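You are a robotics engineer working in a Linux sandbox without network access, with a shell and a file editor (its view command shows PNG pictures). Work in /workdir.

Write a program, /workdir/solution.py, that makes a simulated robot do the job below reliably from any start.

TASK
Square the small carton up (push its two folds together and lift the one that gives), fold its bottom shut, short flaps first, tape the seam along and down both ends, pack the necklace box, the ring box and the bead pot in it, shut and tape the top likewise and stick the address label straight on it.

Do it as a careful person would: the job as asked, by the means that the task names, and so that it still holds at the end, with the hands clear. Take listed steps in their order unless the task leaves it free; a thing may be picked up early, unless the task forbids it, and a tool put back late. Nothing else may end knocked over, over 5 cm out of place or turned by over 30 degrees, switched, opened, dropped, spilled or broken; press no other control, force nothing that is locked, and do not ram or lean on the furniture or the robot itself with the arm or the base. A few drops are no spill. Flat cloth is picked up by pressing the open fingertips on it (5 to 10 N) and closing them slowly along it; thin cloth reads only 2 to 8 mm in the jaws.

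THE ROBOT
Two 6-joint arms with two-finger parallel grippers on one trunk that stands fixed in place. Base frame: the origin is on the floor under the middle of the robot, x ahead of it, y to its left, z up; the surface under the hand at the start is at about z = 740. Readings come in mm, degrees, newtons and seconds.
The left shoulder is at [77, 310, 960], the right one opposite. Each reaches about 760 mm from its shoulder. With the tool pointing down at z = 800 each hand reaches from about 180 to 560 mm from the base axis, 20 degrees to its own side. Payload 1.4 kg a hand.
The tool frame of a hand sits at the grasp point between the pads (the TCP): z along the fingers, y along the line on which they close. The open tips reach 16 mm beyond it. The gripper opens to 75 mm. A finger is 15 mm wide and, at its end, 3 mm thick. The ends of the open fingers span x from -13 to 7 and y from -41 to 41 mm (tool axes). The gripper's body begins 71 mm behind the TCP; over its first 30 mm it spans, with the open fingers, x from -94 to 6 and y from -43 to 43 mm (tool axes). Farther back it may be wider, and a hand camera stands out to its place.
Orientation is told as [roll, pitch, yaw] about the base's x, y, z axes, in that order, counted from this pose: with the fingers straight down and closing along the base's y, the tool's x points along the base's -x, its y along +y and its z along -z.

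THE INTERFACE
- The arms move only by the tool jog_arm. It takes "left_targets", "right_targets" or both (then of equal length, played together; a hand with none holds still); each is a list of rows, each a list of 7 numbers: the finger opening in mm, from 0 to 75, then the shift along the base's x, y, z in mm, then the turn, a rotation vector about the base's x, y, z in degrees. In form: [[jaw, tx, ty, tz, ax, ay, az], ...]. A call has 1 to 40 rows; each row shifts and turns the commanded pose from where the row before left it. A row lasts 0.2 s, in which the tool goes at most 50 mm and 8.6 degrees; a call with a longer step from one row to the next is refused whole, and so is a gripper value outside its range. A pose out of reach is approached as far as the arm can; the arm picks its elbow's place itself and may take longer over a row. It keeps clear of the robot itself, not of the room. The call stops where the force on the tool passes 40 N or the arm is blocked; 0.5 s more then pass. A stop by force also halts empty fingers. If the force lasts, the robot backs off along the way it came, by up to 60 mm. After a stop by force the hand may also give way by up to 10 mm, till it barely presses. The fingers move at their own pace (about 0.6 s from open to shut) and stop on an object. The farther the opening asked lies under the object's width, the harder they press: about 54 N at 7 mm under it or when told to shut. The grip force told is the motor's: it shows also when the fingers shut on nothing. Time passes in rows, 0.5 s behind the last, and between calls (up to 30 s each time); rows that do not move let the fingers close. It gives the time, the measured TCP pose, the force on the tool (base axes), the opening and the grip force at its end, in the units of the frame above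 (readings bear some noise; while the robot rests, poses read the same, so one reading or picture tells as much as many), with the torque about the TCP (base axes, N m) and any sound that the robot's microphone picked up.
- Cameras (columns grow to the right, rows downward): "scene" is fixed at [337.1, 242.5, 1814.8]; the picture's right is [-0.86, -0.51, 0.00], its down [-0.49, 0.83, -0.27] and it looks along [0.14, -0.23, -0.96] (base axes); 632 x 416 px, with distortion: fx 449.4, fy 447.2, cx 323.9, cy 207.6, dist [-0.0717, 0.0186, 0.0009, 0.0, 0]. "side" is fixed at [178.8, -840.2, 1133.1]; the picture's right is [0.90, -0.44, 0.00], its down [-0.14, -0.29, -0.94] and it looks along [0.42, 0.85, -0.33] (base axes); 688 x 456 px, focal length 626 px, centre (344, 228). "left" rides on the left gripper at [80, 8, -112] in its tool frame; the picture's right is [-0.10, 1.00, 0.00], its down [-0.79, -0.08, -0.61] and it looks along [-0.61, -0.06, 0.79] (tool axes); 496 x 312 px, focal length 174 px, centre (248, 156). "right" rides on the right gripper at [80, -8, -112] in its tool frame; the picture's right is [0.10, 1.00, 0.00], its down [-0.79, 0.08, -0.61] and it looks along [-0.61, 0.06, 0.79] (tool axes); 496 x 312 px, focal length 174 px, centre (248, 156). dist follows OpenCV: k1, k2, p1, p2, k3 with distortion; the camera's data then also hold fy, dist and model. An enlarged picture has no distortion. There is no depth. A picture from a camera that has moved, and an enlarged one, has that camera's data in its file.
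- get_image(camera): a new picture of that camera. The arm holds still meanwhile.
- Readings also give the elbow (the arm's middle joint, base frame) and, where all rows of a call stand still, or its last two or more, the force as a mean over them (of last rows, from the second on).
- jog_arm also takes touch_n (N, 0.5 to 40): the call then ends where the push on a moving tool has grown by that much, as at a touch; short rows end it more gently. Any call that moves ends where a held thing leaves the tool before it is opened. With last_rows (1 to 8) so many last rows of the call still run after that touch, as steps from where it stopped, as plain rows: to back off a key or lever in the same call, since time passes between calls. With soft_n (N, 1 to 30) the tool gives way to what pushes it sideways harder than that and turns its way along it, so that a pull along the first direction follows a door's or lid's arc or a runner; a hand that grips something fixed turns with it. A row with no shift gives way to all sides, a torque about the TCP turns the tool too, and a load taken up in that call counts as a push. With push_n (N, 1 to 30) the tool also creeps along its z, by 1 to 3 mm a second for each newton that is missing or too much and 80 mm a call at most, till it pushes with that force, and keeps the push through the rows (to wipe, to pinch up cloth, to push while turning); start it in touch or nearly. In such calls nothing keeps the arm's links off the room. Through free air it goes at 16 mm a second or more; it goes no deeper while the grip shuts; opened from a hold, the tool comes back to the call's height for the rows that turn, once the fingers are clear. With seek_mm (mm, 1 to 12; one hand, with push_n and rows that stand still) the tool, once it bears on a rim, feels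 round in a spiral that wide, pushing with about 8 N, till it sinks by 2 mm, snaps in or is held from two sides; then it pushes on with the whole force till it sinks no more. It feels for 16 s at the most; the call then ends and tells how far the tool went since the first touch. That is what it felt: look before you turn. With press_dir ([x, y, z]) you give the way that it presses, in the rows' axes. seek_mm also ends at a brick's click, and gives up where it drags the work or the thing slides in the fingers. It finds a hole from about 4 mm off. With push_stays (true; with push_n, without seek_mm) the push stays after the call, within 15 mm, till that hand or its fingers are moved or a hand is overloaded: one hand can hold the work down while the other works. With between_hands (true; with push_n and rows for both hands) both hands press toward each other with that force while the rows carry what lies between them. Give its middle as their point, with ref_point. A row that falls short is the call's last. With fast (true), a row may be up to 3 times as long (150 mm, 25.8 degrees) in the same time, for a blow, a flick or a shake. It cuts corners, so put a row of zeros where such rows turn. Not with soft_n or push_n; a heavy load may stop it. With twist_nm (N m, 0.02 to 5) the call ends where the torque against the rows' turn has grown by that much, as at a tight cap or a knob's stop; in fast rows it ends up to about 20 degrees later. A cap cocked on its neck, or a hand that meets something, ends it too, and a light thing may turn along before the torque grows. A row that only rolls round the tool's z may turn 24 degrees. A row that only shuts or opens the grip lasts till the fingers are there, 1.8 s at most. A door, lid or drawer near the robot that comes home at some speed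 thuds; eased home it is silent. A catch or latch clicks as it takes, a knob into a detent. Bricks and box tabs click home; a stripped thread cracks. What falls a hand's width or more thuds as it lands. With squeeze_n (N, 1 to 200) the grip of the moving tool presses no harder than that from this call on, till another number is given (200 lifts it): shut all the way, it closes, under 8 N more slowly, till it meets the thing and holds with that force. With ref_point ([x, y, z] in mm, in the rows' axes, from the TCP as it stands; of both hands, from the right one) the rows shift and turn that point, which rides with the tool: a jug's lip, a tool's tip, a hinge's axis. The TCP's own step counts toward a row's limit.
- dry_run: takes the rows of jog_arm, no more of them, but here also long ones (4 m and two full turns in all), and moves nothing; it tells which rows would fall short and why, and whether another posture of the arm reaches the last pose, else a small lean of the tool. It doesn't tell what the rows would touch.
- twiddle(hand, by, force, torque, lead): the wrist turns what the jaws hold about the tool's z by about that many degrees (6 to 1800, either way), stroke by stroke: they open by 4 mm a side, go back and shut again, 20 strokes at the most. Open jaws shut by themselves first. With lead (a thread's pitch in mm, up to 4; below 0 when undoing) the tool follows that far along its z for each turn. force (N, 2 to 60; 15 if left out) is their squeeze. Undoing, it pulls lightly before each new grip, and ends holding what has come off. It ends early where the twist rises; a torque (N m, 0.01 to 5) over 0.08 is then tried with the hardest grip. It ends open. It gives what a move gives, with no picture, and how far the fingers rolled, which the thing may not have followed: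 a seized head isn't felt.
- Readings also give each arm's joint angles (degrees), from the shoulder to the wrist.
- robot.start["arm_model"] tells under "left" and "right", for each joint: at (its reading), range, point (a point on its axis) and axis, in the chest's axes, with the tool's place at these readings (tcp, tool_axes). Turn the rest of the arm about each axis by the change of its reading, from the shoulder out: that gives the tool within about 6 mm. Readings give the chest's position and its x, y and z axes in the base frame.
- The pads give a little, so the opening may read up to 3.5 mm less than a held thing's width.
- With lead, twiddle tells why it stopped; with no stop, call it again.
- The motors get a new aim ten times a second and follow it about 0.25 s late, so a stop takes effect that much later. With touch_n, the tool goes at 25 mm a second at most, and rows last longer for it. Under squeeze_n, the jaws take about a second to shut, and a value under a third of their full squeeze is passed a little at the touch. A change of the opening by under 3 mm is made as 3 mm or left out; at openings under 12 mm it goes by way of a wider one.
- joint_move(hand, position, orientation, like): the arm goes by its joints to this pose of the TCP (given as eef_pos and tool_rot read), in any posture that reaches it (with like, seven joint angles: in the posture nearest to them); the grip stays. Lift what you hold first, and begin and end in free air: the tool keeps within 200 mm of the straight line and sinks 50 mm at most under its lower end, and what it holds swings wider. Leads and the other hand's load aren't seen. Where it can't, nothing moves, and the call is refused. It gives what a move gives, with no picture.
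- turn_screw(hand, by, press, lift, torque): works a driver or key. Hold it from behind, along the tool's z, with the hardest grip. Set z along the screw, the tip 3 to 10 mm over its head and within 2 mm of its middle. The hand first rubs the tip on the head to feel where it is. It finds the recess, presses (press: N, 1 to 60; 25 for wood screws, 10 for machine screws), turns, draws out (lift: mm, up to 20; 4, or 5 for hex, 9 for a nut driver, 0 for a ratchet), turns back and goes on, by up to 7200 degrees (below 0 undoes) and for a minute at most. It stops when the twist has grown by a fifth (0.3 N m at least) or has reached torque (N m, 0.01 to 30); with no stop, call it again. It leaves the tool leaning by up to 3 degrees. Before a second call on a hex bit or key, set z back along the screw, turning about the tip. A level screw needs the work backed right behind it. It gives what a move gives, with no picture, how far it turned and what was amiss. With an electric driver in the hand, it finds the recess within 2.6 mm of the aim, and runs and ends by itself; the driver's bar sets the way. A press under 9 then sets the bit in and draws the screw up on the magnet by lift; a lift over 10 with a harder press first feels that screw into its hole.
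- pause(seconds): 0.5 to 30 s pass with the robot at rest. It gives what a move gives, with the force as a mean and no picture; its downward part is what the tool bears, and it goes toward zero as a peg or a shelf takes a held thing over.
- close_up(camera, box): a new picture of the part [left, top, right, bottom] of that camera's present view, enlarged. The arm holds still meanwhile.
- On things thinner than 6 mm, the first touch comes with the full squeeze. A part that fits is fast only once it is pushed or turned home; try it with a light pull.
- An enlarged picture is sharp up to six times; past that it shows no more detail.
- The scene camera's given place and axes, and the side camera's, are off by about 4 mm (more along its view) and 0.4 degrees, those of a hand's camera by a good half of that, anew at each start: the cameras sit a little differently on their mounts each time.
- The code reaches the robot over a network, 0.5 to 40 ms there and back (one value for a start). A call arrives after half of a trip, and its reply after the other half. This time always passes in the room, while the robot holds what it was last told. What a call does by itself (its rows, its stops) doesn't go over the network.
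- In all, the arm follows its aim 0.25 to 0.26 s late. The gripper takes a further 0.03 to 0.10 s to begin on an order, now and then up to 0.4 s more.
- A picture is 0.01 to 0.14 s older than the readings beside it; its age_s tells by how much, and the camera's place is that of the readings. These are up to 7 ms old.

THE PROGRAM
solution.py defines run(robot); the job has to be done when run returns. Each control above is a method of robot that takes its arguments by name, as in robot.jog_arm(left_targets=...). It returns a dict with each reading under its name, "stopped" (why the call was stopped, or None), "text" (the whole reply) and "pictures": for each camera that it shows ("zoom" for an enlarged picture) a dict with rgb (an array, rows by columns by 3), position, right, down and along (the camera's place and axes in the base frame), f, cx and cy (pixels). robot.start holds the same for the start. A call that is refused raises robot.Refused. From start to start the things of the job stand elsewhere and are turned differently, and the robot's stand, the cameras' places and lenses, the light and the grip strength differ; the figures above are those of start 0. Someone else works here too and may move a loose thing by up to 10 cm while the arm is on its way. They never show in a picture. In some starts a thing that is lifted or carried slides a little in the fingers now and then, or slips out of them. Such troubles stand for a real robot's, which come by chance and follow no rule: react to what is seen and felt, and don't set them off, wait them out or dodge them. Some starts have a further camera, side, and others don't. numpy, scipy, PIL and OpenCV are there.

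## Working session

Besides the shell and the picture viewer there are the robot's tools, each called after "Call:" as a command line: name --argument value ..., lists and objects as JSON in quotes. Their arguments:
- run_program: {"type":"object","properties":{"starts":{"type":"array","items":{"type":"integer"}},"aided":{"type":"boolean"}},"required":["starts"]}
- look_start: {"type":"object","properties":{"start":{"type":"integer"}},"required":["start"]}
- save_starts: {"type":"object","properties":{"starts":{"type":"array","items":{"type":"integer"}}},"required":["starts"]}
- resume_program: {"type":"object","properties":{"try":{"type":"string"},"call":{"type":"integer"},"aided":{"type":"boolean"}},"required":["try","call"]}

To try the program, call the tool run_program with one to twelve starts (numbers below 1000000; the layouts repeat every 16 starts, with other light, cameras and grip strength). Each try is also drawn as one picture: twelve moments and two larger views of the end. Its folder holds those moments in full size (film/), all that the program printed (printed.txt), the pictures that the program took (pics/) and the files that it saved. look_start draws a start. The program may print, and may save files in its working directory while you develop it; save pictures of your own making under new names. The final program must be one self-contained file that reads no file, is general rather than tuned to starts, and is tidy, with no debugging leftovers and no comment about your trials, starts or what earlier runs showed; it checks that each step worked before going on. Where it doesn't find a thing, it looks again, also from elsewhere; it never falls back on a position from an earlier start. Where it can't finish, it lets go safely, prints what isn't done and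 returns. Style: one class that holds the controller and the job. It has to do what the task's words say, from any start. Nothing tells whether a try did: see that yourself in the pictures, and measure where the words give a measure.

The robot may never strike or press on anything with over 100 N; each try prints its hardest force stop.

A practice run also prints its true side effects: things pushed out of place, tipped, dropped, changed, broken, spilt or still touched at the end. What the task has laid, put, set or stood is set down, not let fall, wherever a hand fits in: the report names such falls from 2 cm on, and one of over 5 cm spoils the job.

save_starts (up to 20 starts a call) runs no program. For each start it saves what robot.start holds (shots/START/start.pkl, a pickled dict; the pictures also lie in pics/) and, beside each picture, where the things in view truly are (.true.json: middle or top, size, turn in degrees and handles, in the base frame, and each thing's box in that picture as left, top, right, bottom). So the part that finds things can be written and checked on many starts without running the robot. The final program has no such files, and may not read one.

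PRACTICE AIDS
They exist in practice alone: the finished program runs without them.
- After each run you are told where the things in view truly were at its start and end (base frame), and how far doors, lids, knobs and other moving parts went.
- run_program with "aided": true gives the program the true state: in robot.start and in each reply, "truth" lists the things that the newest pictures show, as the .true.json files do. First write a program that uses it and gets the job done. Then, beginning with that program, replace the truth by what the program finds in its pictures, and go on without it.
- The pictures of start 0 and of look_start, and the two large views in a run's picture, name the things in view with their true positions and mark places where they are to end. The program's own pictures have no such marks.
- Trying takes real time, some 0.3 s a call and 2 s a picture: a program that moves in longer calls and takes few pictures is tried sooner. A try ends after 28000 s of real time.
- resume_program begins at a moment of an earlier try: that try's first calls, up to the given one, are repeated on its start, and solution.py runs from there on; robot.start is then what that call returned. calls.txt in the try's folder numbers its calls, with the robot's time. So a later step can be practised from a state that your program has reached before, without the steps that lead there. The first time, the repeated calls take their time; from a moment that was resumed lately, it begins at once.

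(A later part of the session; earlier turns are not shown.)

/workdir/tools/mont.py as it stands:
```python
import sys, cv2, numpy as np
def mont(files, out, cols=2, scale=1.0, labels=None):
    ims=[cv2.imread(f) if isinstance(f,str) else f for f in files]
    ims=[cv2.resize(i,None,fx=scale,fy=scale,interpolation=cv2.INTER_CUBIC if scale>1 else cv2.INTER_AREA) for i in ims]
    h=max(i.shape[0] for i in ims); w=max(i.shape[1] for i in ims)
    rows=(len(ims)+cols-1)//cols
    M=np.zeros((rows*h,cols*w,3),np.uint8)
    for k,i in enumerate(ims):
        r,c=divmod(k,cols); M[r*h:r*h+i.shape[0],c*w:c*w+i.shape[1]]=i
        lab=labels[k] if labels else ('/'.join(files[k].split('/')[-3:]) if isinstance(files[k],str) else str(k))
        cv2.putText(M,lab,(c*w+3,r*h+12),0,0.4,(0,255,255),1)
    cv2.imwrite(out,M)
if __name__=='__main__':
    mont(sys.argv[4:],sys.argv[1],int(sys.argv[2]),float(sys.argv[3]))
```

Call:
run_program --starts '[173,174,175,176,178,179,180,181,182,183,184,185]'

```text
start 173: the program ran to its end; ended at 1339 s after 701 calls; force stops 0; side effects: none; picture: runs/180_start173/film.png
truly, at the start (base frame, mm): small carton middle [435.0, -177.0, 742.0], turned -27.0 degrees; necklace box middle [490.0, 86.0, 753.0], turned 107.0 degrees; small carton inside top [415.0, -216.0, 813.0], turned -27.0 degrees; ring box middle [362.0, 19.0, 758.0], turned -77.0 degrees; bead pot middle [619.0, -24.0, 767.0], turned -32.0 degrees; address label middle [622.0, 99.0, 815.0], turned -78.0 degrees; small carton left bottom flap middle [371.0, -236.0, 748.0], turned to 0.0 degrees (shut 90.0, open 0.0); small carton left wall middle [408.0, -163.0, 748.0], turned to 2.0 degrees (shut 90.0, open 0.0); small carton front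 bottom flap middle [396.0, -254.0, 742.0], turned to 0.0 degrees (shut 90.0, open 0.0); small carton left top flap middle [446.0, -90.0, 748.0], turned to 0.0 degrees (shut 90.0, open 0.0); small carton front top flap middle [475.0, -100.0, 742.0], turned to 0.0 degrees (shut 90.0, open 0.0); small carton back bottom flap middle [520.0, -318.0, 751.0], turned to 0.0 degrees (shut 90.0, open 0.0); small carton back wall middle [559.0, -241.0, 751.0], turned to 178.0 degrees (shut 90.0, open 0.0); small carton right bottom flap middle [548.0, -328.0, 744.0], turned to -0.0 degrees (shut 90.0, open 0.0); small carton back top flap middle [599.0, -164.0, 751.0], turned to 0.0 degrees (shut 90.0, open 0.0)
truly, at the end (base frame, mm): small carton middle [481.0, -52.0, 792.0], turned -37.0 degrees; necklace box middle [454.0, -77.0, 760.0], turned 146.0 degrees; small carton inside top [438.0, -109.0, 748.0], turned -37.0 degrees; ring box middle [457.0, -148.0, 765.0], turned -125.0 degrees; bead pot middle [411.0, -121.0, 773.0], turned 137.0 degrees; address label middle [457.0, -79.0, 845.0], turned -129.0 degrees; red tape gun middle [492.0, -565.0, 769.0], turned 5.0 degrees
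truly, parts that move: small carton left bottom flap turns from 90 (shut) to 0 (open) degrees: 0 at the start, 0 to 138 on the way, 89.7 at the end; small carton left wall turns from 90 (shut) to 0 (open) degrees: 2 at the start, 2 to 135 on the way, 89.7 at the end; small carton front bottom flap turns from 90 (shut) to 0 (open) degrees: 0 at the start, -0.9 to 90.3 on the way, 90 at the end; small carton left top flap turns from 90 (shut) to 0 (open) degrees: 0 at the start, -1.6 to 133.5 on the way, 90 at the end; small carton front top flap turns from 90 (shut) to 0 (open) degrees: 0 at the start, -21.3 to 90.3 on the way, 90.3 at the end; small carton back bottom flap turns from 90 (shut) to 0 (open) degrees: 0 at the start, -20.1 to 90.3 on the way, 90 at the end; small carton back wall turns from 90 (shut) to 0 (open) degrees: 178 at the start, 45 to 178 on the way, 90.3 at the end; small carton right bottom flap turns from 90 (shut) to 0 (open) degrees: -0 at the start, -0 to 133.8 on the way, 89.7 at the end
The carton is packed, taped and labelled.

start 174: the program ran to its end; ended at 1284 s after 653 calls; force stops 0; side effects: none; picture: runs/180_start174/film.png
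truly, at the start (base frame, mm): small carton middle [424.0, -192.0, 742.0], turned -79.0 degrees; necklace box middle [420.0, 10.0, 753.0], turned -94.0 degrees; small carton inside top [380.0, -200.0, 813.0], turned -79.0 degrees; ring box middle [277.0, -38.0, 758.0], turned -146.0 degrees; bead pot middle [398.0, 134.0, 767.0], turned 72.0 degrees; address label middle [538.0, 30.0, 815.0], turned -90.0 degrees; small carton left bottom flap middle [337.0, -178.0, 748.0], turned to 0.0 degrees (shut 90.0, open 0.0); small carton front bottom flap middle [339.0, -208.0, 742.0], turned to 0.0 degrees (shut 90.0, open 0.0); small carton left wall middle [418.0, -162.0, 748.0], turned to 2.0 degrees (shut 90.0, open 0.0); small carton back bottom flap middle [365.0, -345.0, 751.0], turned to 0.0 degrees (shut 90.0, open 0.0); small carton back wall middle [450.0, -329.0, 751.0], turned to 178.0 degrees (shut 90.0, open 0.0); small carton right bottom flap middle [375.0, -374.0, 744.0], turned to -0.0 degrees (shut 90.0, open 0.0); small carton left top flap middle [499.0, -147.0, 748.0], turned to 0.0 degrees (shut 90.0, open 0.0); small carton right wall middle [456.0, -359.0, 744.0], turned to 2.0 degrees (shut 90.0, open 0.0); small carton front top flap middle [509.0, -176.0, 742.0], turned to 0.0 degrees (shut 90.0, open 0.0); small carton back top flap middle [535.0, -313.0, 751.0], turned to 0.0 degrees (shut 90.0, open 0.0)
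truly, at the end (base frame, mm): small carton middle [489.0, -53.0, 792.0], turned -37.0 degrees; necklace box middle [462.0, -79.0, 760.0], turned -34.0 degrees; small carton inside top [447.0, -110.0, 748.0], turned -37.0 degrees; ring box middle [466.0, -153.0, 765.0], turned 57.0 degrees; bead pot middle [417.0, -125.0, 773.0], turned 98.0 degrees; address label middle [468.0, -82.0, 845.0], turned -126.0 degrees; red tape gun middle [446.0, -615.0, 769.0], turned 5.0 degrees
truly, parts that move: small carton left bottom flap turns from 90 (shut) to 0 (open) degrees: 0 at the start, 0 to 137.8 on the way, 89.7 at the end; small carton front bottom flap turns from 90 (shut) to 0 (open) degrees: 0 at the start, -0.7 to 90.3 on the way, 90 at the end; small carton left wall turns from 90 (shut) to 0 (open) degrees: 2 at the start, 2 to 135 on the way, 89.4 at the end; small carton back bottom flap turns from 90 (shut) to 0 (open) degrees: 0 at the start, -21.8 to 90.3 on the way, 90 at the end; small carton back wall turns from 90 (shut) to 0 (open) degrees: 178 at the start, 45 to 178 on the way, 90.6 at the end; small carton right bottom flap turns from 90 (shut) to 0 (open) degrees: -0 at the start, -0.4 to 132.2 on the way, 89.7 at the end; small carton left top flap turns from 90 (shut) to 0 (open) degrees: 0 at the start, -1.5 to 133.3 on the way, 89.9 at the end; small carton right wall turns from 90 (shut) to 0 (open) degrees: 2 at the start, 2 to 135 on the way, 89.4 at the end
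The carton is packed, taped and labelled.

start 175: the program ran to its end; ended at 1341 s after 677 calls; force stops 0; side effects: none; picture: runs/180_start175/film.png
truly, at the start (base frame, mm): small carton middle [413.0, -93.0, 742.0], turned -92.0 degrees; necklace box middle [471.0, 102.0, 753.0], turned -90.0 degrees; small carton inside top [369.0, -91.0, 813.0], turned -92.0 degrees; ring box middle [585.0, 39.0, 758.0], turned 108.0 degrees; bead pot middle [316.0, 65.0, 767.0], turned 53.0 degrees; address label middle [586.0, 186.0, 815.0], turned -79.0 degrees; small carton back bottom flap middle [322.0, -229.0, 751.0], turned to 0.0 degrees (shut 90.0, open 0.0); small carton back wall middle [409.0, -232.0, 751.0], turned to 178.0 degrees (shut 90.0, open 0.0); small carton right bottom flap middle [325.0, -260.0, 744.0], turned to -0.0 degrees (shut 90.0, open 0.0); small carton front bottom flap middle [327.0, -90.0, 742.0], turned to 0.0 degrees (shut 90.0, open 0.0); small carton right wall middle [408.0, -263.0, 744.0], turned to 2.0 degrees (shut 90.0, open 0.0); small carton left bottom flap middle [332.0, -60.0, 748.0], turned to 0.0 degrees (shut 90.0, open 0.0); small carton left wall middle [414.0, -62.0, 748.0], turned to 2.0 degrees (shut 90.0, open 0.0); small carton back top flap middle [495.0, -235.0, 751.0], turned to 0.0 degrees (shut 90.0, open 0.0); small carton right top flap middle [490.0, -265.0, 744.0], turned to -0.0 degrees (shut 90.0, open 0.0); small carton front top flap middle [500.0, -96.0, 742.0], turned to 0.0 degrees (shut 90.0, open 0.0)
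truly, at the end (base frame, mm): small carton middle [491.0, -50.0, 792.0], turned -36.0 degrees; necklace box middle [463.0, -77.0, 760.0], turned -33.0 degrees; small carton inside top [449.0, -108.0, 748.0], turned -36.0 degrees; ring box middle [470.0, -152.0, 765.0], turned -40.0 degrees; address label middle [470.0, -80.0, 845.0], turned -128.0 degrees; red tape gun middle [493.0, -469.0, 769.0], turned 6.0 degrees
truly, parts that move: small carton back bottom flap turns from 90 (shut) to 0 (open) degrees: 0 at the start, -20.6 to 90.3 on the way, 90 at the end; small carton back wall turns from 90 (shut) to 0 (open) degrees: 178 at the start, 45 to 178 on the way, 90.7 at the end; small carton right bottom flap turns from 90 (shut) to 0 (open) degrees: -0 at the start, -0 to 124.2 on the way, 89.7 at the end; small carton front bottom flap turns from 90 (shut) to 0 (open) degrees: 0 at the start, -0.9 to 90.3 on the way, 90 at the end; small carton right wall turns from 90 (shut) to 0 (open) degrees: 2 at the start, 2 to 135 on the way, 89.3 at the end; small carton left bottom flap turns from 90 (shut) to 0 (open) degrees: 0 at the start, 0 to 136 on the way, 89.7 at the end; small carton left wall turns from 90 (shut) to 0 (open) degrees: 2 at the start, 2 to 135 on the way, 89.3 at the end; small carton back top flap turns from 90 (shut) to 0 (open) degrees: 0 at the start, 0 to 90.3 on the way, 90.2 at the end
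trouble: no free path for the right arm
The carton is packed, taped and labelled.

start 176: the program ran to its end; ended at 1366 s after 696 calls; force stops 0; side effects: none; picture: runs/180_start176/film.png
truly, at the start (base frame, mm): small carton middle [552.0, -164.0, 742.0], turned -96.0 degrees; necklace box middle [378.0, 56.0, 753.0], turned 81.0 degrees; small carton inside top [508.0, -159.0, 813.0], turned -96.0 degrees; ring box middle [292.0, 49.0, 758.0], turned 53.0 degrees; bead pot middle [315.0, 266.0, 767.0], turned 86.0 degrees; address label middle [554.0, 98.0, 815.0], turned -69.0 degrees; small carton left bottom flap middle [473.0, -125.0, 748.0], turned to 0.0 degrees (shut 90.0, open 0.0); small carton front bottom flap middle [466.0, -155.0, 742.0], turned to 0.0 degrees (shut 90.0, open 0.0); small carton back bottom flap middle [451.0, -294.0, 751.0], turned to 0.0 degrees (shut 90.0, open 0.0); small carton right bottom flap middle [452.0, -324.0, 744.0], turned to -0.0 degrees (shut 90.0, open 0.0); small carton left wall middle [555.0, -134.0, 748.0], turned to 2.0 degrees (shut 90.0, open 0.0); label feeder middle [589.0, 111.0, 777.0], turned -69.0 degrees; small carton back wall middle [537.0, -303.0, 751.0], turned to 178.0 degrees (shut 90.0, open 0.0); small carton left top flap middle [637.0, -143.0, 748.0], turned to 0.0 degrees (shut 90.0, open 0.0); small carton front top flap middle [638.0, -174.0, 742.0], turned to 0.0 degrees (shut 90.0, open 0.0); small carton back top flap middle [623.0, -313.0, 751.0], turned to 0.0 degrees (shut 90.0, open 0.0)
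truly, at the end (base frame, mm): small carton middle [495.0, -51.0, 792.0], turned -37.0 degrees; necklace box middle [467.0, -74.0, 760.0], turned -36.0 degrees; small carton inside top [452.0, -108.0, 748.0], turned -37.0 degrees; ring box middle [472.0, -147.0, 765.0], turned 54.0 degrees; bead pot middle [422.0, -119.0, 773.0], turned -99.0 degrees; address label middle [469.0, -83.0, 845.0], turned -127.0 degrees; red tape gun middle [443.0, -520.0, 769.0], turned 5.0 degrees
truly, parts that move: small carton left bottom flap turns from 90 (shut) to 0 (open) degrees: 0 at the start, 0 to 136.3 on the way, 89.7 at the end; small carton front bottom flap turns from 90 (shut) to 0 (open) degrees: 0 at the start, -1.1 to 90.3 on the way, 90 at the end; small carton back bottom flap turns from 90 (shut) to 0 (open) degrees: 0 at the start, -23 to 90.3 on the way, 90 at the end; small carton right bottom flap turns from 90 (shut) to 0 (open) degrees: -0 at the start, -0 to 133 on the way, 89.7 at the end; small carton left wall turns from 90 (shut) to 0 (open) degrees: 2 at the start, 2 to 135 on the way, 89.7 at the end; small carton back wall turns from 90 (shut) to 0 (open) degrees: 178 at the start, 45 to 178 on the way, 90.3 at the end; small carton left top flap turns from 90 (shut) to 0 (open) degrees: 0 at the start, -1.6 to 133.5 on the way, 89.9 at the end; small carton front top flap turns from 90 (shut) to 0 (open) degrees: 0 at the start, -20.6 to 90.2 on the way, 90.2 at the end
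trouble: the ring box is out of reach
The carton is packed, taped and labelled.

start 178: the program ran to its end; ended at 1280 s after 654 calls; force stops 0; side effects: none; picture: runs/180_start178/film.png
truly, at the start (base frame, mm): necklace box middle [497.0, 101.0, 753.0], turned 110.0 degrees; small carton inside top [394.0, -122.0, 813.0], turned -90.0 degrees; ring box middle [560.0, 265.0, 758.0], turned 19.0 degrees; bead pot middle [370.0, 194.0, 767.0], turned -110.0 degrees; address label middle [660.0, 131.0, 815.0], turned -120.0 degrees; small carton left bottom flap middle [356.0, -91.0, 748.0], turned to 0.0 degrees (shut 90.0, open 0.0); small carton front bottom flap middle [352.0, -122.0, 742.0], turned to 0.0 degrees (shut 90.0, open 0.0); small carton left wall middle [439.0, -92.0, 748.0], turned to 2.0 degrees (shut 90.0, open 0.0); small carton back bottom flap middle [351.0, -261.0, 751.0], turned to 0.0 degrees (shut 90.0, open 0.0); small carton right bottom flap middle [355.0, -292.0, 744.0], turned to -0.0 degrees (shut 90.0, open 0.0); small carton back wall middle [437.0, -262.0, 751.0], turned to 178.0 degrees (shut 90.0, open 0.0); small carton left top flap middle [521.0, -93.0, 748.0], turned to 0.0 degrees (shut 90.0, open 0.0); small carton right wall middle [437.0, -293.0, 744.0], turned to 2.0 degrees (shut 90.0, open 0.0); small carton front top flap middle [525.0, -123.0, 742.0], turned to 0.0 degrees (shut 90.0, open 0.0); small carton back top flap middle [524.0, -263.0, 751.0], turned to 0.0 degrees (shut 90.0, open 0.0); small carton right top flap middle [519.0, -293.0, 744.0], turned to -0.0 degrees (shut 90.0, open 0.0)
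truly, at the end (base frame, mm): small carton middle [489.0, -49.0, 792.0], turned -37.0 degrees; necklace box middle [462.0, -76.0, 760.0], turned -33.0 degrees; small carton inside top [446.0, -107.0, 748.0], turned -37.0 degrees; ring box middle [462.0, -149.0, 765.0], turned -38.0 degrees; bead pot middle [416.0, -121.0, 773.0], turned 65.0 degrees; address label middle [466.0, -76.0, 845.0], turned -127.0 degrees; red tape gun middle [553.0, -527.0, 769.0], turned 6.0 degrees
truly, parts that move: small carton left bottom flap turns from 90 (shut) to 0 (open) degrees: 0 at the start, 0 to 135.5 on the way, 89.7 at the end; small carton front bottom flap turns from 90 (shut) to 0 (open) degrees: 0 at the start, -1.3 to 90.3 on the way, 90 at the end; small carton left wall turns from 90 (shut) to 0 (open) degrees: 2 at the start, 2 to 135 on the way, 89.6 at the end; small carton back bottom flap turns from 90 (shut) to 0 (open) degrees: 0 at the start, -21.2 to 90.3 on the way, 90 at the end; small carton right bottom flap turns from 90 (shut) to 0 (open) degrees: -0 at the start, -0 to 126 on the way, 89.7 at the end; small carton back wall turns from 90 (shut) to 0 (open) degrees: 178 at the start, 45 to 178 on the way, 90.4 at the end; small carton left top flap turns from 90 (shut) to 0 (open) degrees: 0 at the start, -1.5 to 133.9 on the way, 90 at the end; small carton right wall turns from 90 (shut) to 0 (open) degrees: 2 at the start, 2 to 135 on the way, 89.6 at the end
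The carton is packed, taped and labelled.

start 179: the program ran to its end; ended at 1332 s after 672 calls; force stops 0; side effects: none; picture: runs/180_start179/film.png
truly, at the start (base frame, mm): small carton middle [449.0, -176.0, 742.0], turned 13.0 degrees; necklace box middle [453.0, 86.0, 753.0], turned -86.0 degrees; small carton inside top [459.0, -220.0, 813.0], turned 13.0 degrees; ring box middle [375.0, 43.0, 758.0], turned -52.0 degrees; bead pot middle [376.0, 126.0, 767.0], turned 144.0 degrees; address label middle [629.0, 96.0, 815.0], turned -112.0 degrees; small carton left wall middle [420.0, -183.0, 748.0], turned to 2.0 degrees (shut 90.0, open 0.0); small carton left bottom flap middle [438.0, -263.0, 748.0], turned to 0.0 degrees (shut 90.0, open 0.0); small carton left top flap middle [401.0, -103.0, 748.0], turned to 0.0 degrees (shut 90.0, open 0.0); small carton front bottom flap middle [468.0, -260.0, 742.0], turned to 0.0 degrees (shut 90.0, open 0.0); small carton front top flap middle [429.0, -92.0, 742.0], turned to 0.0 degrees (shut 90.0, open 0.0); small carton back wall middle [585.0, -145.0, 751.0], turned to 178.0 degrees (shut 90.0, open 0.0); small carton back bottom flap middle [605.0, -229.0, 751.0], turned to 0.0 degrees (shut 90.0, open 0.0); small carton back top flap middle [566.0, -61.0, 751.0], turned to 0.0 degrees (shut 90.0, open 0.0); small carton right bottom flap middle [633.0, -218.0, 744.0], turned to -0.0 degrees (shut 90.0, open 0.0); small carton right top flap middle [596.0, -58.0, 744.0], turned to -0.0 degrees (shut 90.0, open 0.0)
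truly, at the end (base frame, mm): small carton middle [477.0, -48.0, 792.0], turned -36.0 degrees; necklace box middle [451.0, -75.0, 760.0], turned 147.0 degrees; small carton inside top [434.0, -106.0, 748.0], turned -36.0 degrees; ring box middle [456.0, -151.0, 765.0], turned 146.0 degrees; bead pot middle [407.0, -123.0, 773.0], turned -46.0 degrees; address label middle [459.0, -78.0, 845.0], turned -127.0 degrees; red tape gun middle [496.0, -515.0, 769.0], turned 5.0 degrees
truly, parts that move: small carton left wall turns from 90 (shut) to 0 (open) degrees: 2 at the start, 2 to 135 on the way, 89.7 at the end; small carton left bottom flap turns from 90 (shut) to 0 (open) degrees: 0 at the start, 0 to 136.1 on the way, 89.7 at the end; small carton left top flap turns from 90 (shut) to 0 (open) degrees: 0 at the start, -1.5 to 132.1 on the way, 90 at the end; small carton front bottom flap turns from 90 (shut) to 0 (open) degrees: 0 at the start, -0.2 to 90.3 on the way, 90 at the end; small carton front top flap turns from 90 (shut) to 0 (open) degrees: 0 at the start, -22.1 to 90.3 on the way, 90.3 at the end; small carton back wall turns from 90 (shut) to 0 (open) degrees: 178 at the start, 45 to 178 on the way, 90.3 at the end; small carton back bottom flap turns from 90 (shut) to 0 (open) degrees: 0 at the start, -22.6 to 90.3 on the way, 90 at the end; small carton back top flap turns from 90 (shut) to 0 (open) degrees: 0 at the start, -0.1 to 90.3 on the way, 90.2 at the end
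The carton is packed, taped and labelled.

start 180: the program ran to its end; ended at 1324 s after 666 calls; force stops 0; side effects: none; picture: runs/180_start180/film.png
truly, at the start (base frame, mm): small carton middle [475.0, -249.0, 742.0], turned 0.0 degrees; necklace box middle [431.0, 43.0, 753.0], turned 179.0 degrees; small carton inside top [475.0, -293.0, 813.0], turned 0.0 degrees; ring box middle [463.0, -61.0, 758.0], turned 178.0 degrees; bead pot middle [521.0, 140.0, 767.0], turned 166.0 degrees; address label middle [617.0, 81.0, 815.0], turned -78.0 degrees; small carton left wall middle [445.0, -249.0, 748.0], turned to 2.0 degrees (shut 90.0, open 0.0); small carton left top flap middle [445.0, -166.0, 748.0], turned to 0.0 degrees (shut 90.0, open 0.0); small carton left bottom flap middle [444.0, -331.0, 748.0], turned to 0.0 degrees (shut 90.0, open 0.0); small carton front top flap middle [475.0, -162.0, 742.0], turned to 0.0 degrees (shut 90.0, open 0.0); small carton front bottom flap middle [475.0, -335.0, 742.0], turned to 0.0 degrees (shut 90.0, open 0.0); small carton back wall middle [615.0, -249.0, 751.0], turned to 178.0 degrees (shut 90.0, open 0.0); small carton back top flap middle [615.0, -163.0, 751.0], turned to 0.0 degrees (shut 90.0, open 0.0); small carton back bottom flap middle [614.0, -335.0, 751.0], turned to 0.0 degrees (shut 90.0, open 0.0); red tape gun middle [499.0, -513.0, 769.0], turned 5.0 degrees; small carton right top flap middle [645.0, -166.0, 744.0], turned to -0.0 degrees (shut 90.0, open 0.0)
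truly, at the end (base frame, mm): small carton middle [483.0, -48.0, 792.0], turned -36.0 degrees; necklace box middle [456.0, -76.0, 760.0], turned 146.0 degrees; small carton inside top [440.0, -106.0, 748.0], turned -36.0 degrees; ring box middle [460.0, -147.0, 765.0], turned 143.0 degrees; bead pot middle [412.0, -119.0, 773.0], turned -180.0 degrees; address label middle [462.0, -80.0, 845.0], turned -127.0 degrees; red tape gun middle [495.0, -515.0, 769.0], turned 7.0 degrees
truly, parts that move: small carton left wall turns from 90 (shut) to 0 (open) degrees: 2 at the start, 2 to 135 on the way, 89.1 at the end; small carton left top flap turns from 90 (shut) to 0 (open) degrees: 0 at the start, -1.5 to 133.8 on the way, 90 at the end; small carton left bottom flap turns from 90 (shut) to 0 (open) degrees: 0 at the start, 0 to 136.8 on the way, 89.7 at the end; small carton front top flap turns from 90 (shut) to 0 (open) degrees: 0 at the start, -19.7 to 90.3 on the way, 90.3 at the end; small carton front bottom flap turns from 90 (shut) to 0 (open) degrees: 0 at the start, -0.7 to 90.3 on the way, 90 at the end; small carton back wall turns from 90 (shut) to 0 (open) degrees: 178 at the start, 45 to 178 on the way, 90.9 at the end; small carton back top flap turns from 90 (shut) to 0 (open) degrees: 0 at the start, -0.1 to 90.3 on the way, 90.2 at the end; small carton back bottom flap turns from 90 (shut) to 0 (open) degrees: 0 at the start, -22 to 90.3 on the way, 90 at the end
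The carton is packed, taped and labelled.

start 181: the program ran to its end; ended at 1298 s after 655 calls; force stops 1, the hardest at 40 N; side effects: none; picture: runs/180_start181/film.png
truly, at the start (base frame, mm): small carton middle [419.0, -54.0, 742.0], turned -90.0 degrees; necklace box middle [346.0, 379.0, 753.0], turned -2.0 degrees; small carton inside top [374.0, -54.0, 813.0], turned -90.0 degrees; ring box middle [310.0, 114.0, 758.0], turned -62.0 degrees; bead pot middle [350.0, 215.0, 767.0], turned -30.0 degrees; address label middle [458.0, 208.0, 815.0], turned -103.0 degrees; small carton left bottom flap middle [336.0, -24.0, 748.0], turned to 0.0 degrees (shut 90.0, open 0.0); small carton front bottom flap middle [333.0, -54.0, 742.0], turned to 0.0 degrees (shut 90.0, open 0.0); small carton left wall middle [419.0, -24.0, 748.0], turned to 2.0 degrees (shut 90.0, open 0.0); small carton back bottom flap middle [333.0, -194.0, 751.0], turned to 0.0 degrees (shut 90.0, open 0.0); label feeder middle [495.0, 199.0, 777.0], turned -103.0 degrees; small carton back wall middle [419.0, -194.0, 751.0], turned to 178.0 degrees (shut 90.0, open 0.0); small carton right bottom flap middle [337.0, -224.0, 744.0], turned to -0.0 degrees (shut 90.0, open 0.0); small carton right wall middle [419.0, -224.0, 744.0], turned to 2.0 degrees (shut 90.0, open 0.0); small carton left top flap middle [501.0, -24.0, 748.0], turned to 0.0 degrees (shut 90.0, open 0.0); small carton front top flap middle [505.0, -54.0, 742.0], turned to 0.0 degrees (shut 90.0, open 0.0)
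truly, at the end (base frame, mm): small carton middle [479.0, -53.0, 792.0], turned -37.0 degrees; necklace box middle [453.0, -78.0, 760.0], turned -35.0 degrees; small carton inside top [436.0, -110.0, 748.0], turned -37.0 degrees; ring box middle [453.0, -149.0, 765.0], turned 144.0 degrees; bead pot middle [412.0, -121.0, 773.0], turned 150.0 degrees; address label middle [455.0, -81.0, 845.0], turned -127.0 degrees; red tape gun middle [439.0, -414.0, 769.0], turned 6.0 degrees
truly, parts that move: small carton left bottom flap turns from 90 (shut) to 0 (open) degrees: 0 at the start, 0 to 135.8 on the way, 89.7 at the end; small carton front bottom flap turns from 90 (shut) to 0 (open) degrees: 0 at the start, -0.8 to 90.3 on the way, 90 at the end; small carton left wall turns from 90 (shut) to 0 (open) degrees: 2 at the start, 2 to 133.6 on the way, 89.5 at the end; small carton back bottom flap turns from 90 (shut) to 0 (open) degrees: 0 at the start, -22.4 to 90.3 on the way, 90 at the end; small carton back wall turns from 90 (shut) to 0 (open) degrees: 178 at the start, 46.4 to 178 on the way, 90.5 at the end; small carton right bottom flap turns from 90 (shut) to 0 (open) degrees: -0 at the start, -0 to 123.3 on the way, 89.7 at the end; small carton right wall turns from 90 (shut) to 0 (open) degrees: 2 at the start, 2 to 133.6 on the way, 89.5 at the end; small carton left top flap turns from 90 (shut) to 0 (open) degrees: 0 at the start, -1.9 to 132.3 on the way, 89.9 at the end
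trouble: an arm was stopped (stopped in row 7 (right hand): the force on the tool passed its limit at 40 N (the readings are from after the stop); the commanded pose is now the measured one)
trouble: the necklace box is out of reach
The carton is packed, taped and labelled.

start 182: the program ran to its end; ended at 1312 s after 654 calls; force stops 0; side effects: none; picture: runs/180_start182/film.png
truly, at the start (base frame, mm): small carton middle [381.0, -57.0, 742.0], turned -58.0 degrees; necklace box middle [415.0, 233.0, 753.0], turned 32.0 degrees; small carton inside top [343.0, -80.0, 813.0], turned -58.0 degrees; ring box middle [595.0, 11.0, 758.0], turned -173.0 degrees; bead pot middle [393.0, 112.0, 767.0], turned 92.0 degrees; address label middle [535.0, 241.0, 815.0], turned -88.0 degrees; small carton left bottom flap middle [295.0, -74.0, 748.0], turned to 0.0 degrees (shut 90.0, open 0.0); small carton front bottom flap middle [307.0, -102.0, 742.0], turned to 0.0 degrees (shut 90.0, open 0.0); small carton left wall middle [365.0, -31.0, 748.0], turned to 2.0 degrees (shut 90.0, open 0.0); small carton back bottom flap middle [380.0, -221.0, 751.0], turned to 0.0 degrees (shut 90.0, open 0.0); small carton left top flap middle [435.0, 12.0, 748.0], turned to 0.0 degrees (shut 90.0, open 0.0); small carton back wall middle [454.0, -176.0, 751.0], turned to 178.0 degrees (shut 90.0, open 0.0); small carton front top flap middle [454.0, -11.0, 742.0], turned to 0.0 degrees (shut 90.0, open 0.0); small carton right bottom flap middle [400.0, -245.0, 744.0], turned to -0.0 degrees (shut 90.0, open 0.0); small carton right wall middle [470.0, -202.0, 744.0], turned to 2.0 degrees (shut 90.0, open 0.0); small carton back top flap middle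 [528.0, -131.0, 751.0], turned to 0.0 degrees (shut 90.0, open 0.0)
truly, at the end (base frame, mm): small carton middle [491.0, -52.0, 792.0], turned -37.0 degrees; necklace box middle [461.0, -82.0, 760.0], turned -34.0 degrees; small carton inside top [448.0, -109.0, 748.0], turned -37.0 degrees; ring box middle [466.0, -154.0, 765.0], turned 54.0 degrees; bead pot middle [422.0, -125.0, 773.0], turned -110.0 degrees; address label middle [469.0, -82.0, 845.0], turned -128.0 degrees; red tape gun middle [439.0, -463.0, 769.0], turned 5.0 degrees
truly, parts that move: small carton left bottom flap turns from 90 (shut) to 0 (open) degrees: 0 at the start, 0 to 136.5 on the way, 89.7 at the end; small carton front bottom flap turns from 90 (shut) to 0 (open) degrees: 0 at the start, -1.2 to 90.3 on the way, 90 at the end; small carton left wall turns from 90 (shut) to 0 (open) degrees: 2 at the start, 2 to 135 on the way, 89.3 at the end; small carton back bottom flap turns from 90 (shut) to 0 (open) degrees: 0 at the start, -22.5 to 90.3 on the way, 90 at the end; small carton left top flap turns from 90 (shut) to 0 (open) degrees: 0 at the start, -1.5 to 133 on the way, 90 at the end; small carton back wall turns from 90 (shut) to 0 (open) degrees: 178 at the start, 45 to 178 on the way, 90.7 at the end; small carton front top flap turns from 90 (shut) to 0 (open) degrees: 0 at the start, -22.6 to 90.3 on the way, 90.3 at the end; small carton right bottom flap turns from 90 (shut) to 0 (open) degrees: -0 at the start, -0 to 126.4 on the way, 89.7 at the end
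The carton is packed, taped and labelled.

start 183: the program ran to its end; ended at 1413 s after 716 calls; force stops 0; side effects: none; picture: runs/180_start183/film.png
truly, at the start (base frame, mm): small carton middle [447.0, -38.0, 742.0], turned 1.0 degrees; necklace box middle [479.0, 248.0, 753.0], turned 75.0 degrees; small carton inside top [447.0, -83.0, 813.0], turned 1.0 degrees; ring box middle [379.0, 146.0, 758.0], turned -175.0 degrees; bead pot middle [358.0, 219.0, 767.0], turned -178.0 degrees; address label middle [604.0, 238.0, 815.0], turned -122.0 degrees; small carton left wall middle [416.0, -39.0, 748.0], turned to 2.0 degrees (shut 90.0, open 0.0); small carton left bottom flap middle [418.0, -121.0, 748.0], turned to 0.0 degrees (shut 90.0, open 0.0); small carton front bottom flap middle [448.0, -124.0, 742.0], turned to 0.0 degrees (shut 90.0, open 0.0); small carton left top flap middle [415.0, 44.0, 748.0], turned to 0.0 degrees (shut 90.0, open 0.0); small carton front top flap middle [445.0, 48.0, 742.0], turned to 0.0 degrees (shut 90.0, open 0.0); small carton back wall middle [586.0, -36.0, 751.0], turned to 178.0 degrees (shut 90.0, open 0.0); small carton back bottom flap middle [588.0, -122.0, 751.0], turned to 0.0 degrees (shut 90.0, open 0.0); label feeder middle [636.0, 217.0, 777.0], turned -122.0 degrees; small carton back top flap middle [585.0, 51.0, 751.0], turned to 0.0 degrees (shut 90.0, open 0.0); small carton right bottom flap middle [618.0, -117.0, 744.0], turned to -0.0 degrees (shut 90.0, open 0.0)
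truly, at the end (base frame, mm): small carton middle [491.0, -55.0, 792.0], turned -38.0 degrees; necklace box middle [461.0, -79.0, 760.0], turned 143.0 degrees; small carton inside top [447.0, -112.0, 748.0], turned -38.0 degrees; ring box middle [466.0, -157.0, 765.0], turned 142.0 degrees; bead pot middle [422.0, -129.0, 773.0], turned -1.0 degrees; address label middle [468.0, -86.0, 845.0], turned -128.0 degrees; red tape gun middle [486.0, -468.0, 769.0], turned 5.0 degrees
truly, parts that move: small carton left wall turns from 90 (shut) to 0 (open) degrees: 2 at the start, 2 to 135 on the way, 89.1 at the end; small carton left bottom flap turns from 90 (shut) to 0 (open) degrees: 0 at the start, 0 to 138 on the way, 89.7 at the end; small carton front bottom flap turns from 90 (shut) to 0 (open) degrees: 0 at the start, -0.2 to 90.3 on the way, 90 at the end; small carton left top flap turns from 90 (shut) to 0 (open) degrees: 0 at the start, -1.6 to 131.8 on the way, 89.9 at the end; small carton front top flap turns from 90 (shut) to 0 (open) degrees: 0 at the start, -22.3 to 90.3 on the way, 90.2 at the end; small carton back wall turns from 90 (shut) to 0 (open) degrees: 178 at the start, 45 to 178 on the way, 90.9 at the end; small carton back bottom flap turns from 90 (shut) to 0 (open) degrees: 0 at the start, -22.1 to 90.3 on the way, 90 at the end; small carton back top flap turns from 90 (shut) to 0 (open) degrees: 0 at the start, -0.4 to 90.3 on the way, 90.2 at the end
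trouble: an arm was stopped (stopped in row 27 (right hand): the held thing left the tool; the commanded pose is now the measured one)
The carton is packed, taped and labelled.

start 184: the program ran to its end; ended at 1285 s after 666 calls; force stops 0; side effects: none; picture: runs/180_start184/film.png
truly, at the start (base frame, mm): necklace box middle [443.0, 192.0, 753.0], turned -17.0 degrees; small carton inside top [430.0, -180.0, 813.0], turned -90.0 degrees; ring box middle [603.0, -40.0, 758.0], turned 40.0 degrees; bead pot middle [419.0, 3.0, 767.0], turned -1.0 degrees; address label middle [588.0, 80.0, 815.0], turned -90.0 degrees; small carton left bottom flap middle [393.0, -150.0, 748.0], turned to 0.0 degrees (shut 90.0, open 0.0); small carton front bottom flap middle [389.0, -180.0, 742.0], turned to 0.0 degrees (shut 90.0, open 0.0); small carton back bottom flap middle [389.0, -320.0, 751.0], turned to 0.0 degrees (shut 90.0, open 0.0); small carton left wall middle [475.0, -150.0, 748.0], turned to 2.0 degrees (shut 90.0, open 0.0); small carton right bottom flap middle [392.0, -350.0, 744.0], turned to -0.0 degrees (shut 90.0, open 0.0); label feeder middle [626.0, 80.0, 777.0], turned -90.0 degrees; small carton back wall middle [475.0, -320.0, 751.0], turned to 178.0 degrees (shut 90.0, open 0.0); small carton right wall middle [475.0, -350.0, 744.0], turned to 2.0 degrees (shut 90.0, open 0.0); small carton left top flap middle [557.0, -150.0, 748.0], turned to 0.0 degrees (shut 90.0, open 0.0); small carton front top flap middle [561.0, -180.0, 742.0], turned to 0.0 degrees (shut 90.0, open 0.0); small carton back top flap middle [561.0, -320.0, 751.0], turned to 0.0 degrees (shut 90.0, open 0.0)
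truly, at the end (base frame, mm): small carton middle [500.0, -50.0, 792.0], turned -38.0 degrees; necklace box middle [472.0, -75.0, 760.0], turned -35.0 degrees; small carton inside top [456.0, -107.0, 748.0], turned -38.0 degrees; ring box middle [475.0, -151.0, 765.0], turned 51.0 degrees; bead pot middle [427.0, -117.0, 773.0], turned 15.0 degrees; address label middle [477.0, -78.0, 845.0], turned -129.0 degrees; red tape gun middle [501.0, -571.0, 769.0], turned 5.0 degrees
truly, parts that move: small carton left bottom flap turns from 90 (shut) to 0 (open) degrees: 0 at the start, 0 to 137.4 on the way, 89.7 at the end; small carton front bottom flap turns from 90 (shut) to 0 (open) degrees: 0 at the start, 0 to 90.3 on the way, 90 at the end; small carton back bottom flap turns from 90 (shut) to 0 (open) degrees: 0 at the start, -16.5 to 90.3 on the way, 90 at the end; small carton left wall turns from 90 (shut) to 0 (open) degrees: 2 at the start, 2 to 135 on the way, 89.5 at the end; small carton right bottom flap turns from 90 (shut) to 0 (open) degrees: -0 at the start, -0 to 126.3 on the way, 89.7 at the end; small carton back wall turns from 90 (shut) to 0 (open) degrees: 178 at the start, 45 to 178 on the way, 90.5 at the end; small carton right wall turns from 90 (shut) to 0 (open) degrees: 2 at the start, 2 to 135 on the way, 89.5 at the end; small carton left top flap turns from 90 (shut) to 0 (open) degrees: 0 at the start, -1.5 to 132.5 on the way, 90 at the end
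trouble: an arm was stopped (stopped in row 11 (left hand): the held thing left the tool; the commanded pose is now the measured one)
The carton is packed, taped and labelled.

start 185: the program ran to its end; ended at 1300 s after 655 calls; force stops 0; side effects: none; picture: runs/180_start185/film.png
truly, at the start (base frame, mm): small carton middle [432.0, -261.0, 742.0], turned -61.0 degrees; necklace box middle [372.0, 102.0, 753.0], turned 171.0 degrees; small carton inside top [393.0, -283.0, 813.0], turned -61.0 degrees; ring box middle [407.0, -34.0, 758.0], turned -20.0 degrees; bead pot middle [523.0, -90.0, 767.0], turned 96.0 degrees; address label middle [583.0, 46.0, 815.0], turned -111.0 degrees; small carton back bottom flap middle [424.0, -425.0, 751.0], turned to 0.0 degrees (shut 90.0, open 0.0); small carton front bottom flap middle [356.0, -303.0, 742.0], turned to 0.0 degrees (shut 90.0, open 0.0); small carton left bottom flap middle [345.0, -275.0, 748.0], turned to 0.0 degrees (shut 90.0, open 0.0); small carton right bottom flap middle [442.0, -450.0, 744.0], turned to -0.0 degrees (shut 90.0, open 0.0); small carton back wall middle [500.0, -383.0, 751.0], turned to 178.0 degrees (shut 90.0, open 0.0); small carton left wall middle [417.0, -235.0, 748.0], turned to 2.0 degrees (shut 90.0, open 0.0); small carton right wall middle [514.0, -410.0, 744.0], turned to 2.0 degrees (shut 90.0, open 0.0); small carton back top flap middle [575.0, -341.0, 751.0], turned to 0.0 degrees (shut 90.0, open 0.0); small carton front top flap middle [507.0, -219.0, 742.0], turned to 0.0 degrees (shut 90.0, open 0.0); small carton left top flap middle [489.0, -195.0, 748.0], turned to 0.0 degrees (shut 90.0, open 0.0)
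truly, at the end (base frame, mm): small carton middle [493.0, -54.0, 792.0], turned -37.0 degrees; necklace box middle [468.0, -81.0, 760.0], turned 145.0 degrees; small carton inside top [450.0, -111.0, 748.0], turned -37.0 degrees; ring box middle [465.0, -151.0, 765.0], turned -36.0 degrees; bead pot middle [423.0, -124.0, 773.0], turned -85.0 degrees; address label middle [469.0, -81.0, 845.0], turned -129.0 degrees; red tape gun middle [436.0, -620.0, 769.0], turned 17.0 degrees
truly, parts that move: small carton back bottom flap turns from 90 (shut) to 0 (open) degrees: 0 at the start, -19 to 90.3 on the way, 90 at the end; small carton front bottom flap turns from 90 (shut) to 0 (open) degrees: 0 at the start, -1.2 to 90.3 on the way, 90 at the end; small carton left bottom flap turns from 90 (shut) to 0 (open) degrees: 0 at the start, 0 to 135.4 on the way, 89.7 at the end; small carton right bottom flap turns from 90 (shut) to 0 (open) degrees: -0 at the start, -0 to 124.7 on the way, 89.7 at the end; small carton back wall turns from 90 (shut) to 0 (open) degrees: 178 at the start, 45 to 178 on the way, 90.6 at the end; small carton left wall turns from 90 (shut) to 0 (open) degrees: 2 at the start, 2 to 135 on the way, 89.4 at the end; small carton right wall turns from 90 (shut) to 0 (open) degrees: 2 at the start, 2 to 135 on the way, 89.4 at the end; small carton back top flap turns from 90 (shut) to 0 (open) degrees: 0 at the start, 0 to 90.3 on the way, 90.2 at the end
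The carton is packed, taped and labelled.
```

View /workdir/runs/180_start175/film.png

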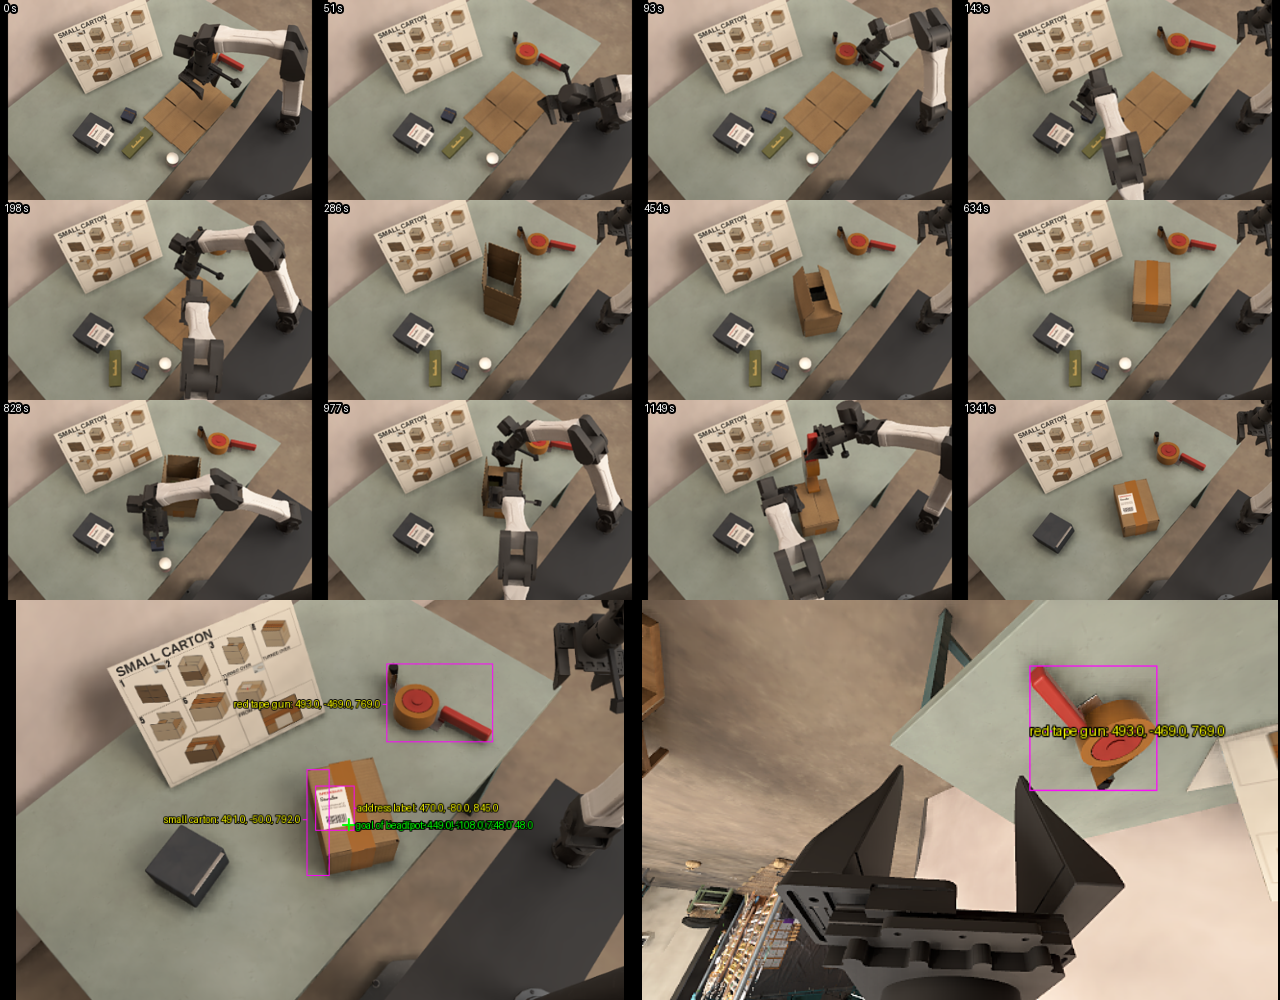

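```bash
cd /workdir; ls runs/180_start175/pics | grep png | tr '\n' ' '; ls runs/180_start175/film
```

```text
000_left.png 000_right.png 000_scene.png 000_side.png 006_zoom.png 007_zoom.png 010_left.png 012_left.png 015_left.png 017_left.png 020_left.png 022_left.png 025_left.png 027_zoom.png 030_right.png 032_right.png 035_right.png 037_right.png 040_right.png 042_right.png 045_right.png 047_zoom.png 048_left.png 050_right.png 051_zoom.png 053_zoom.png 055_right.png 060_right.png 067_right.png 075_zoom.png 076_zoom.png 079_left.png 083_left.png 097_left.png 101_left.png 114_left.png 119_left.png 132_zoom.png 136_zoom.png 144_zoom.png 145_zoom.png 149_zoom.png 163_zoom.png 164_zoom.png 167_zoom.png 176_zoom.png 177_zoom.png 180_zoom.png 187_zoom.png 188_zoom.png 192_zoom.png 199_zoom.png 200_zoom.png 204_zoom.png 220_zoom.png 221_zoom.png 224_zoom.png 235_zoom.png 236_zoom.png 240_zoom.png 248_zoom.png 249_zoom.png 252_right.png 256_right.png 263_right.png 266_zoom.png 269_right.png 271_right.png 273_right.png 275_right.png 277_right.png 279_right.png 281_right.png 283_right.png 285_right.png 287_right.png 289_right.png 294_right.png 296_right.png 298_right.png 300_right.png 302_right.png 304_right.png 306_right.png 308_right.png 310_right.png 312_right.png 314_right.png 317_right.png 319_right.png 321_right.png 323_right.png 325_right.png 332_right.png 338_zoom.png 339_zoom.png 341_left.png 344_right.png 347_zoom.png 348_zoom.png 351_zoom.png 359_zoom.png 360_zoom.png 363_zoom.png 371_zoom.png 372_zoom.png 374_zoom.png 382_zoom.png 383_zoom.png 386_left.png 390_left.png 403_right.png 408_right.png 414_zoom.png 421_right.png 423_zoom.png 424_zoom.png 426_left.png 430_left.png 444_right.png 448_right.png 467_zoom.png 468_zoom.png 470_right.png 474_right.png 480_zoom.png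 487_right.png 489_zoom.png 490_zoom.png 492_right.png 496_right.png 501_zoom.png 509_right.png 511_zoom.png 512_zoom.png 515_zoom.png 521_zoom.png 522_zoom.png 525_zoom.png 532_zoom.png 533_zoom.png 536_zoom.png 552_zoom.png 553_zoom.png 556_zoom.png 566_zoom.png 567_zoom.png 570_zoom.png 578_zoom.png 579_zoom.png 582_right.png 586_right.png 592_right.png 595_zoom.png 598_right.png 600_right.png 602_right.png 604_right.png 606_right.png 608_right.png 610_right.png 612_right.png 614_right.png 616_right.png 618_right.png 623_right.png 625_right.png 627_right.png 629_right.png 631_right.png 633_right.png 635_right.png 637_right.png 639_right.png 641_right.png 643_right.png 645_right.png 647_right.png 649_right.png 651_right.png 657_right.png 664_zoom.png 665_zoom.png 667_left.png 670_right.png 672_zoom.png 673_zoom.png 674_zoom.png 682_zoom.png 711_zoom.png 712_zoom.png 713_zoom.png 714_zoom.png 716_right.png 720_right.png 726_right.png 732_zoom.png 733_zoom.png 734_zoom.png 00_0s.png
01_51s.png
02_93s.png
03_143s.png
04_198s.png
05_286s.png
06_454s.png
07_634s.png
08_828s.png
09_977s.png
10_1149s.png
11_1341s.png
```

```bash
cd /workdir; P=runs/180_start175/pics; python3 tools/mont.py view/a.png 3 0.9 $P/448_right.png $P/467_zoom.png $P/487_right.png $P/509_right.png $P/511_zoom.png $P/521_zoom.png; sed -n '415,445p' runs/180_start175/calls.txt | tr '\n' ';'; cat runs/180_start175/printed.txt
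```

```text
415 838.3 s jog_arm;416 839.3 s jog_arm;417 846.3 s jog_arm;418 846.4 s close_up;419 846.6 s close_up;420 856.9 s jog_arm;421 856.9 s get_image;422 858.2 s jog_arm;423 859.2 s jog_arm;424 860.1 s jog_arm;425 860.2 s get_image;426 861.6 s jog_arm;427 864.7 s jog_arm;428 865.7 s jog_arm;429 876.0 s jog_arm;430 876.1 s close_up;431 877.5 s jog_arm;432 880.7 s jog_arm;433 881.8 s jog_arm;434 883.2 s jog_arm;435 886.3 s jog_arm;436 887.5 s jog_arm;437 887.6 s get_image;438 893.0 s jog_arm;439 893.0 s close_up;440 893.3 s close_up;441 899.9 s jog_arm;442 899.9 s get_image;443 901.0 s jog_arm;444 902.0 s jog_arm;445 902.9 s jog_arm;trouble: no free path for the right arm
The carton is packed, taped and labelled.
```

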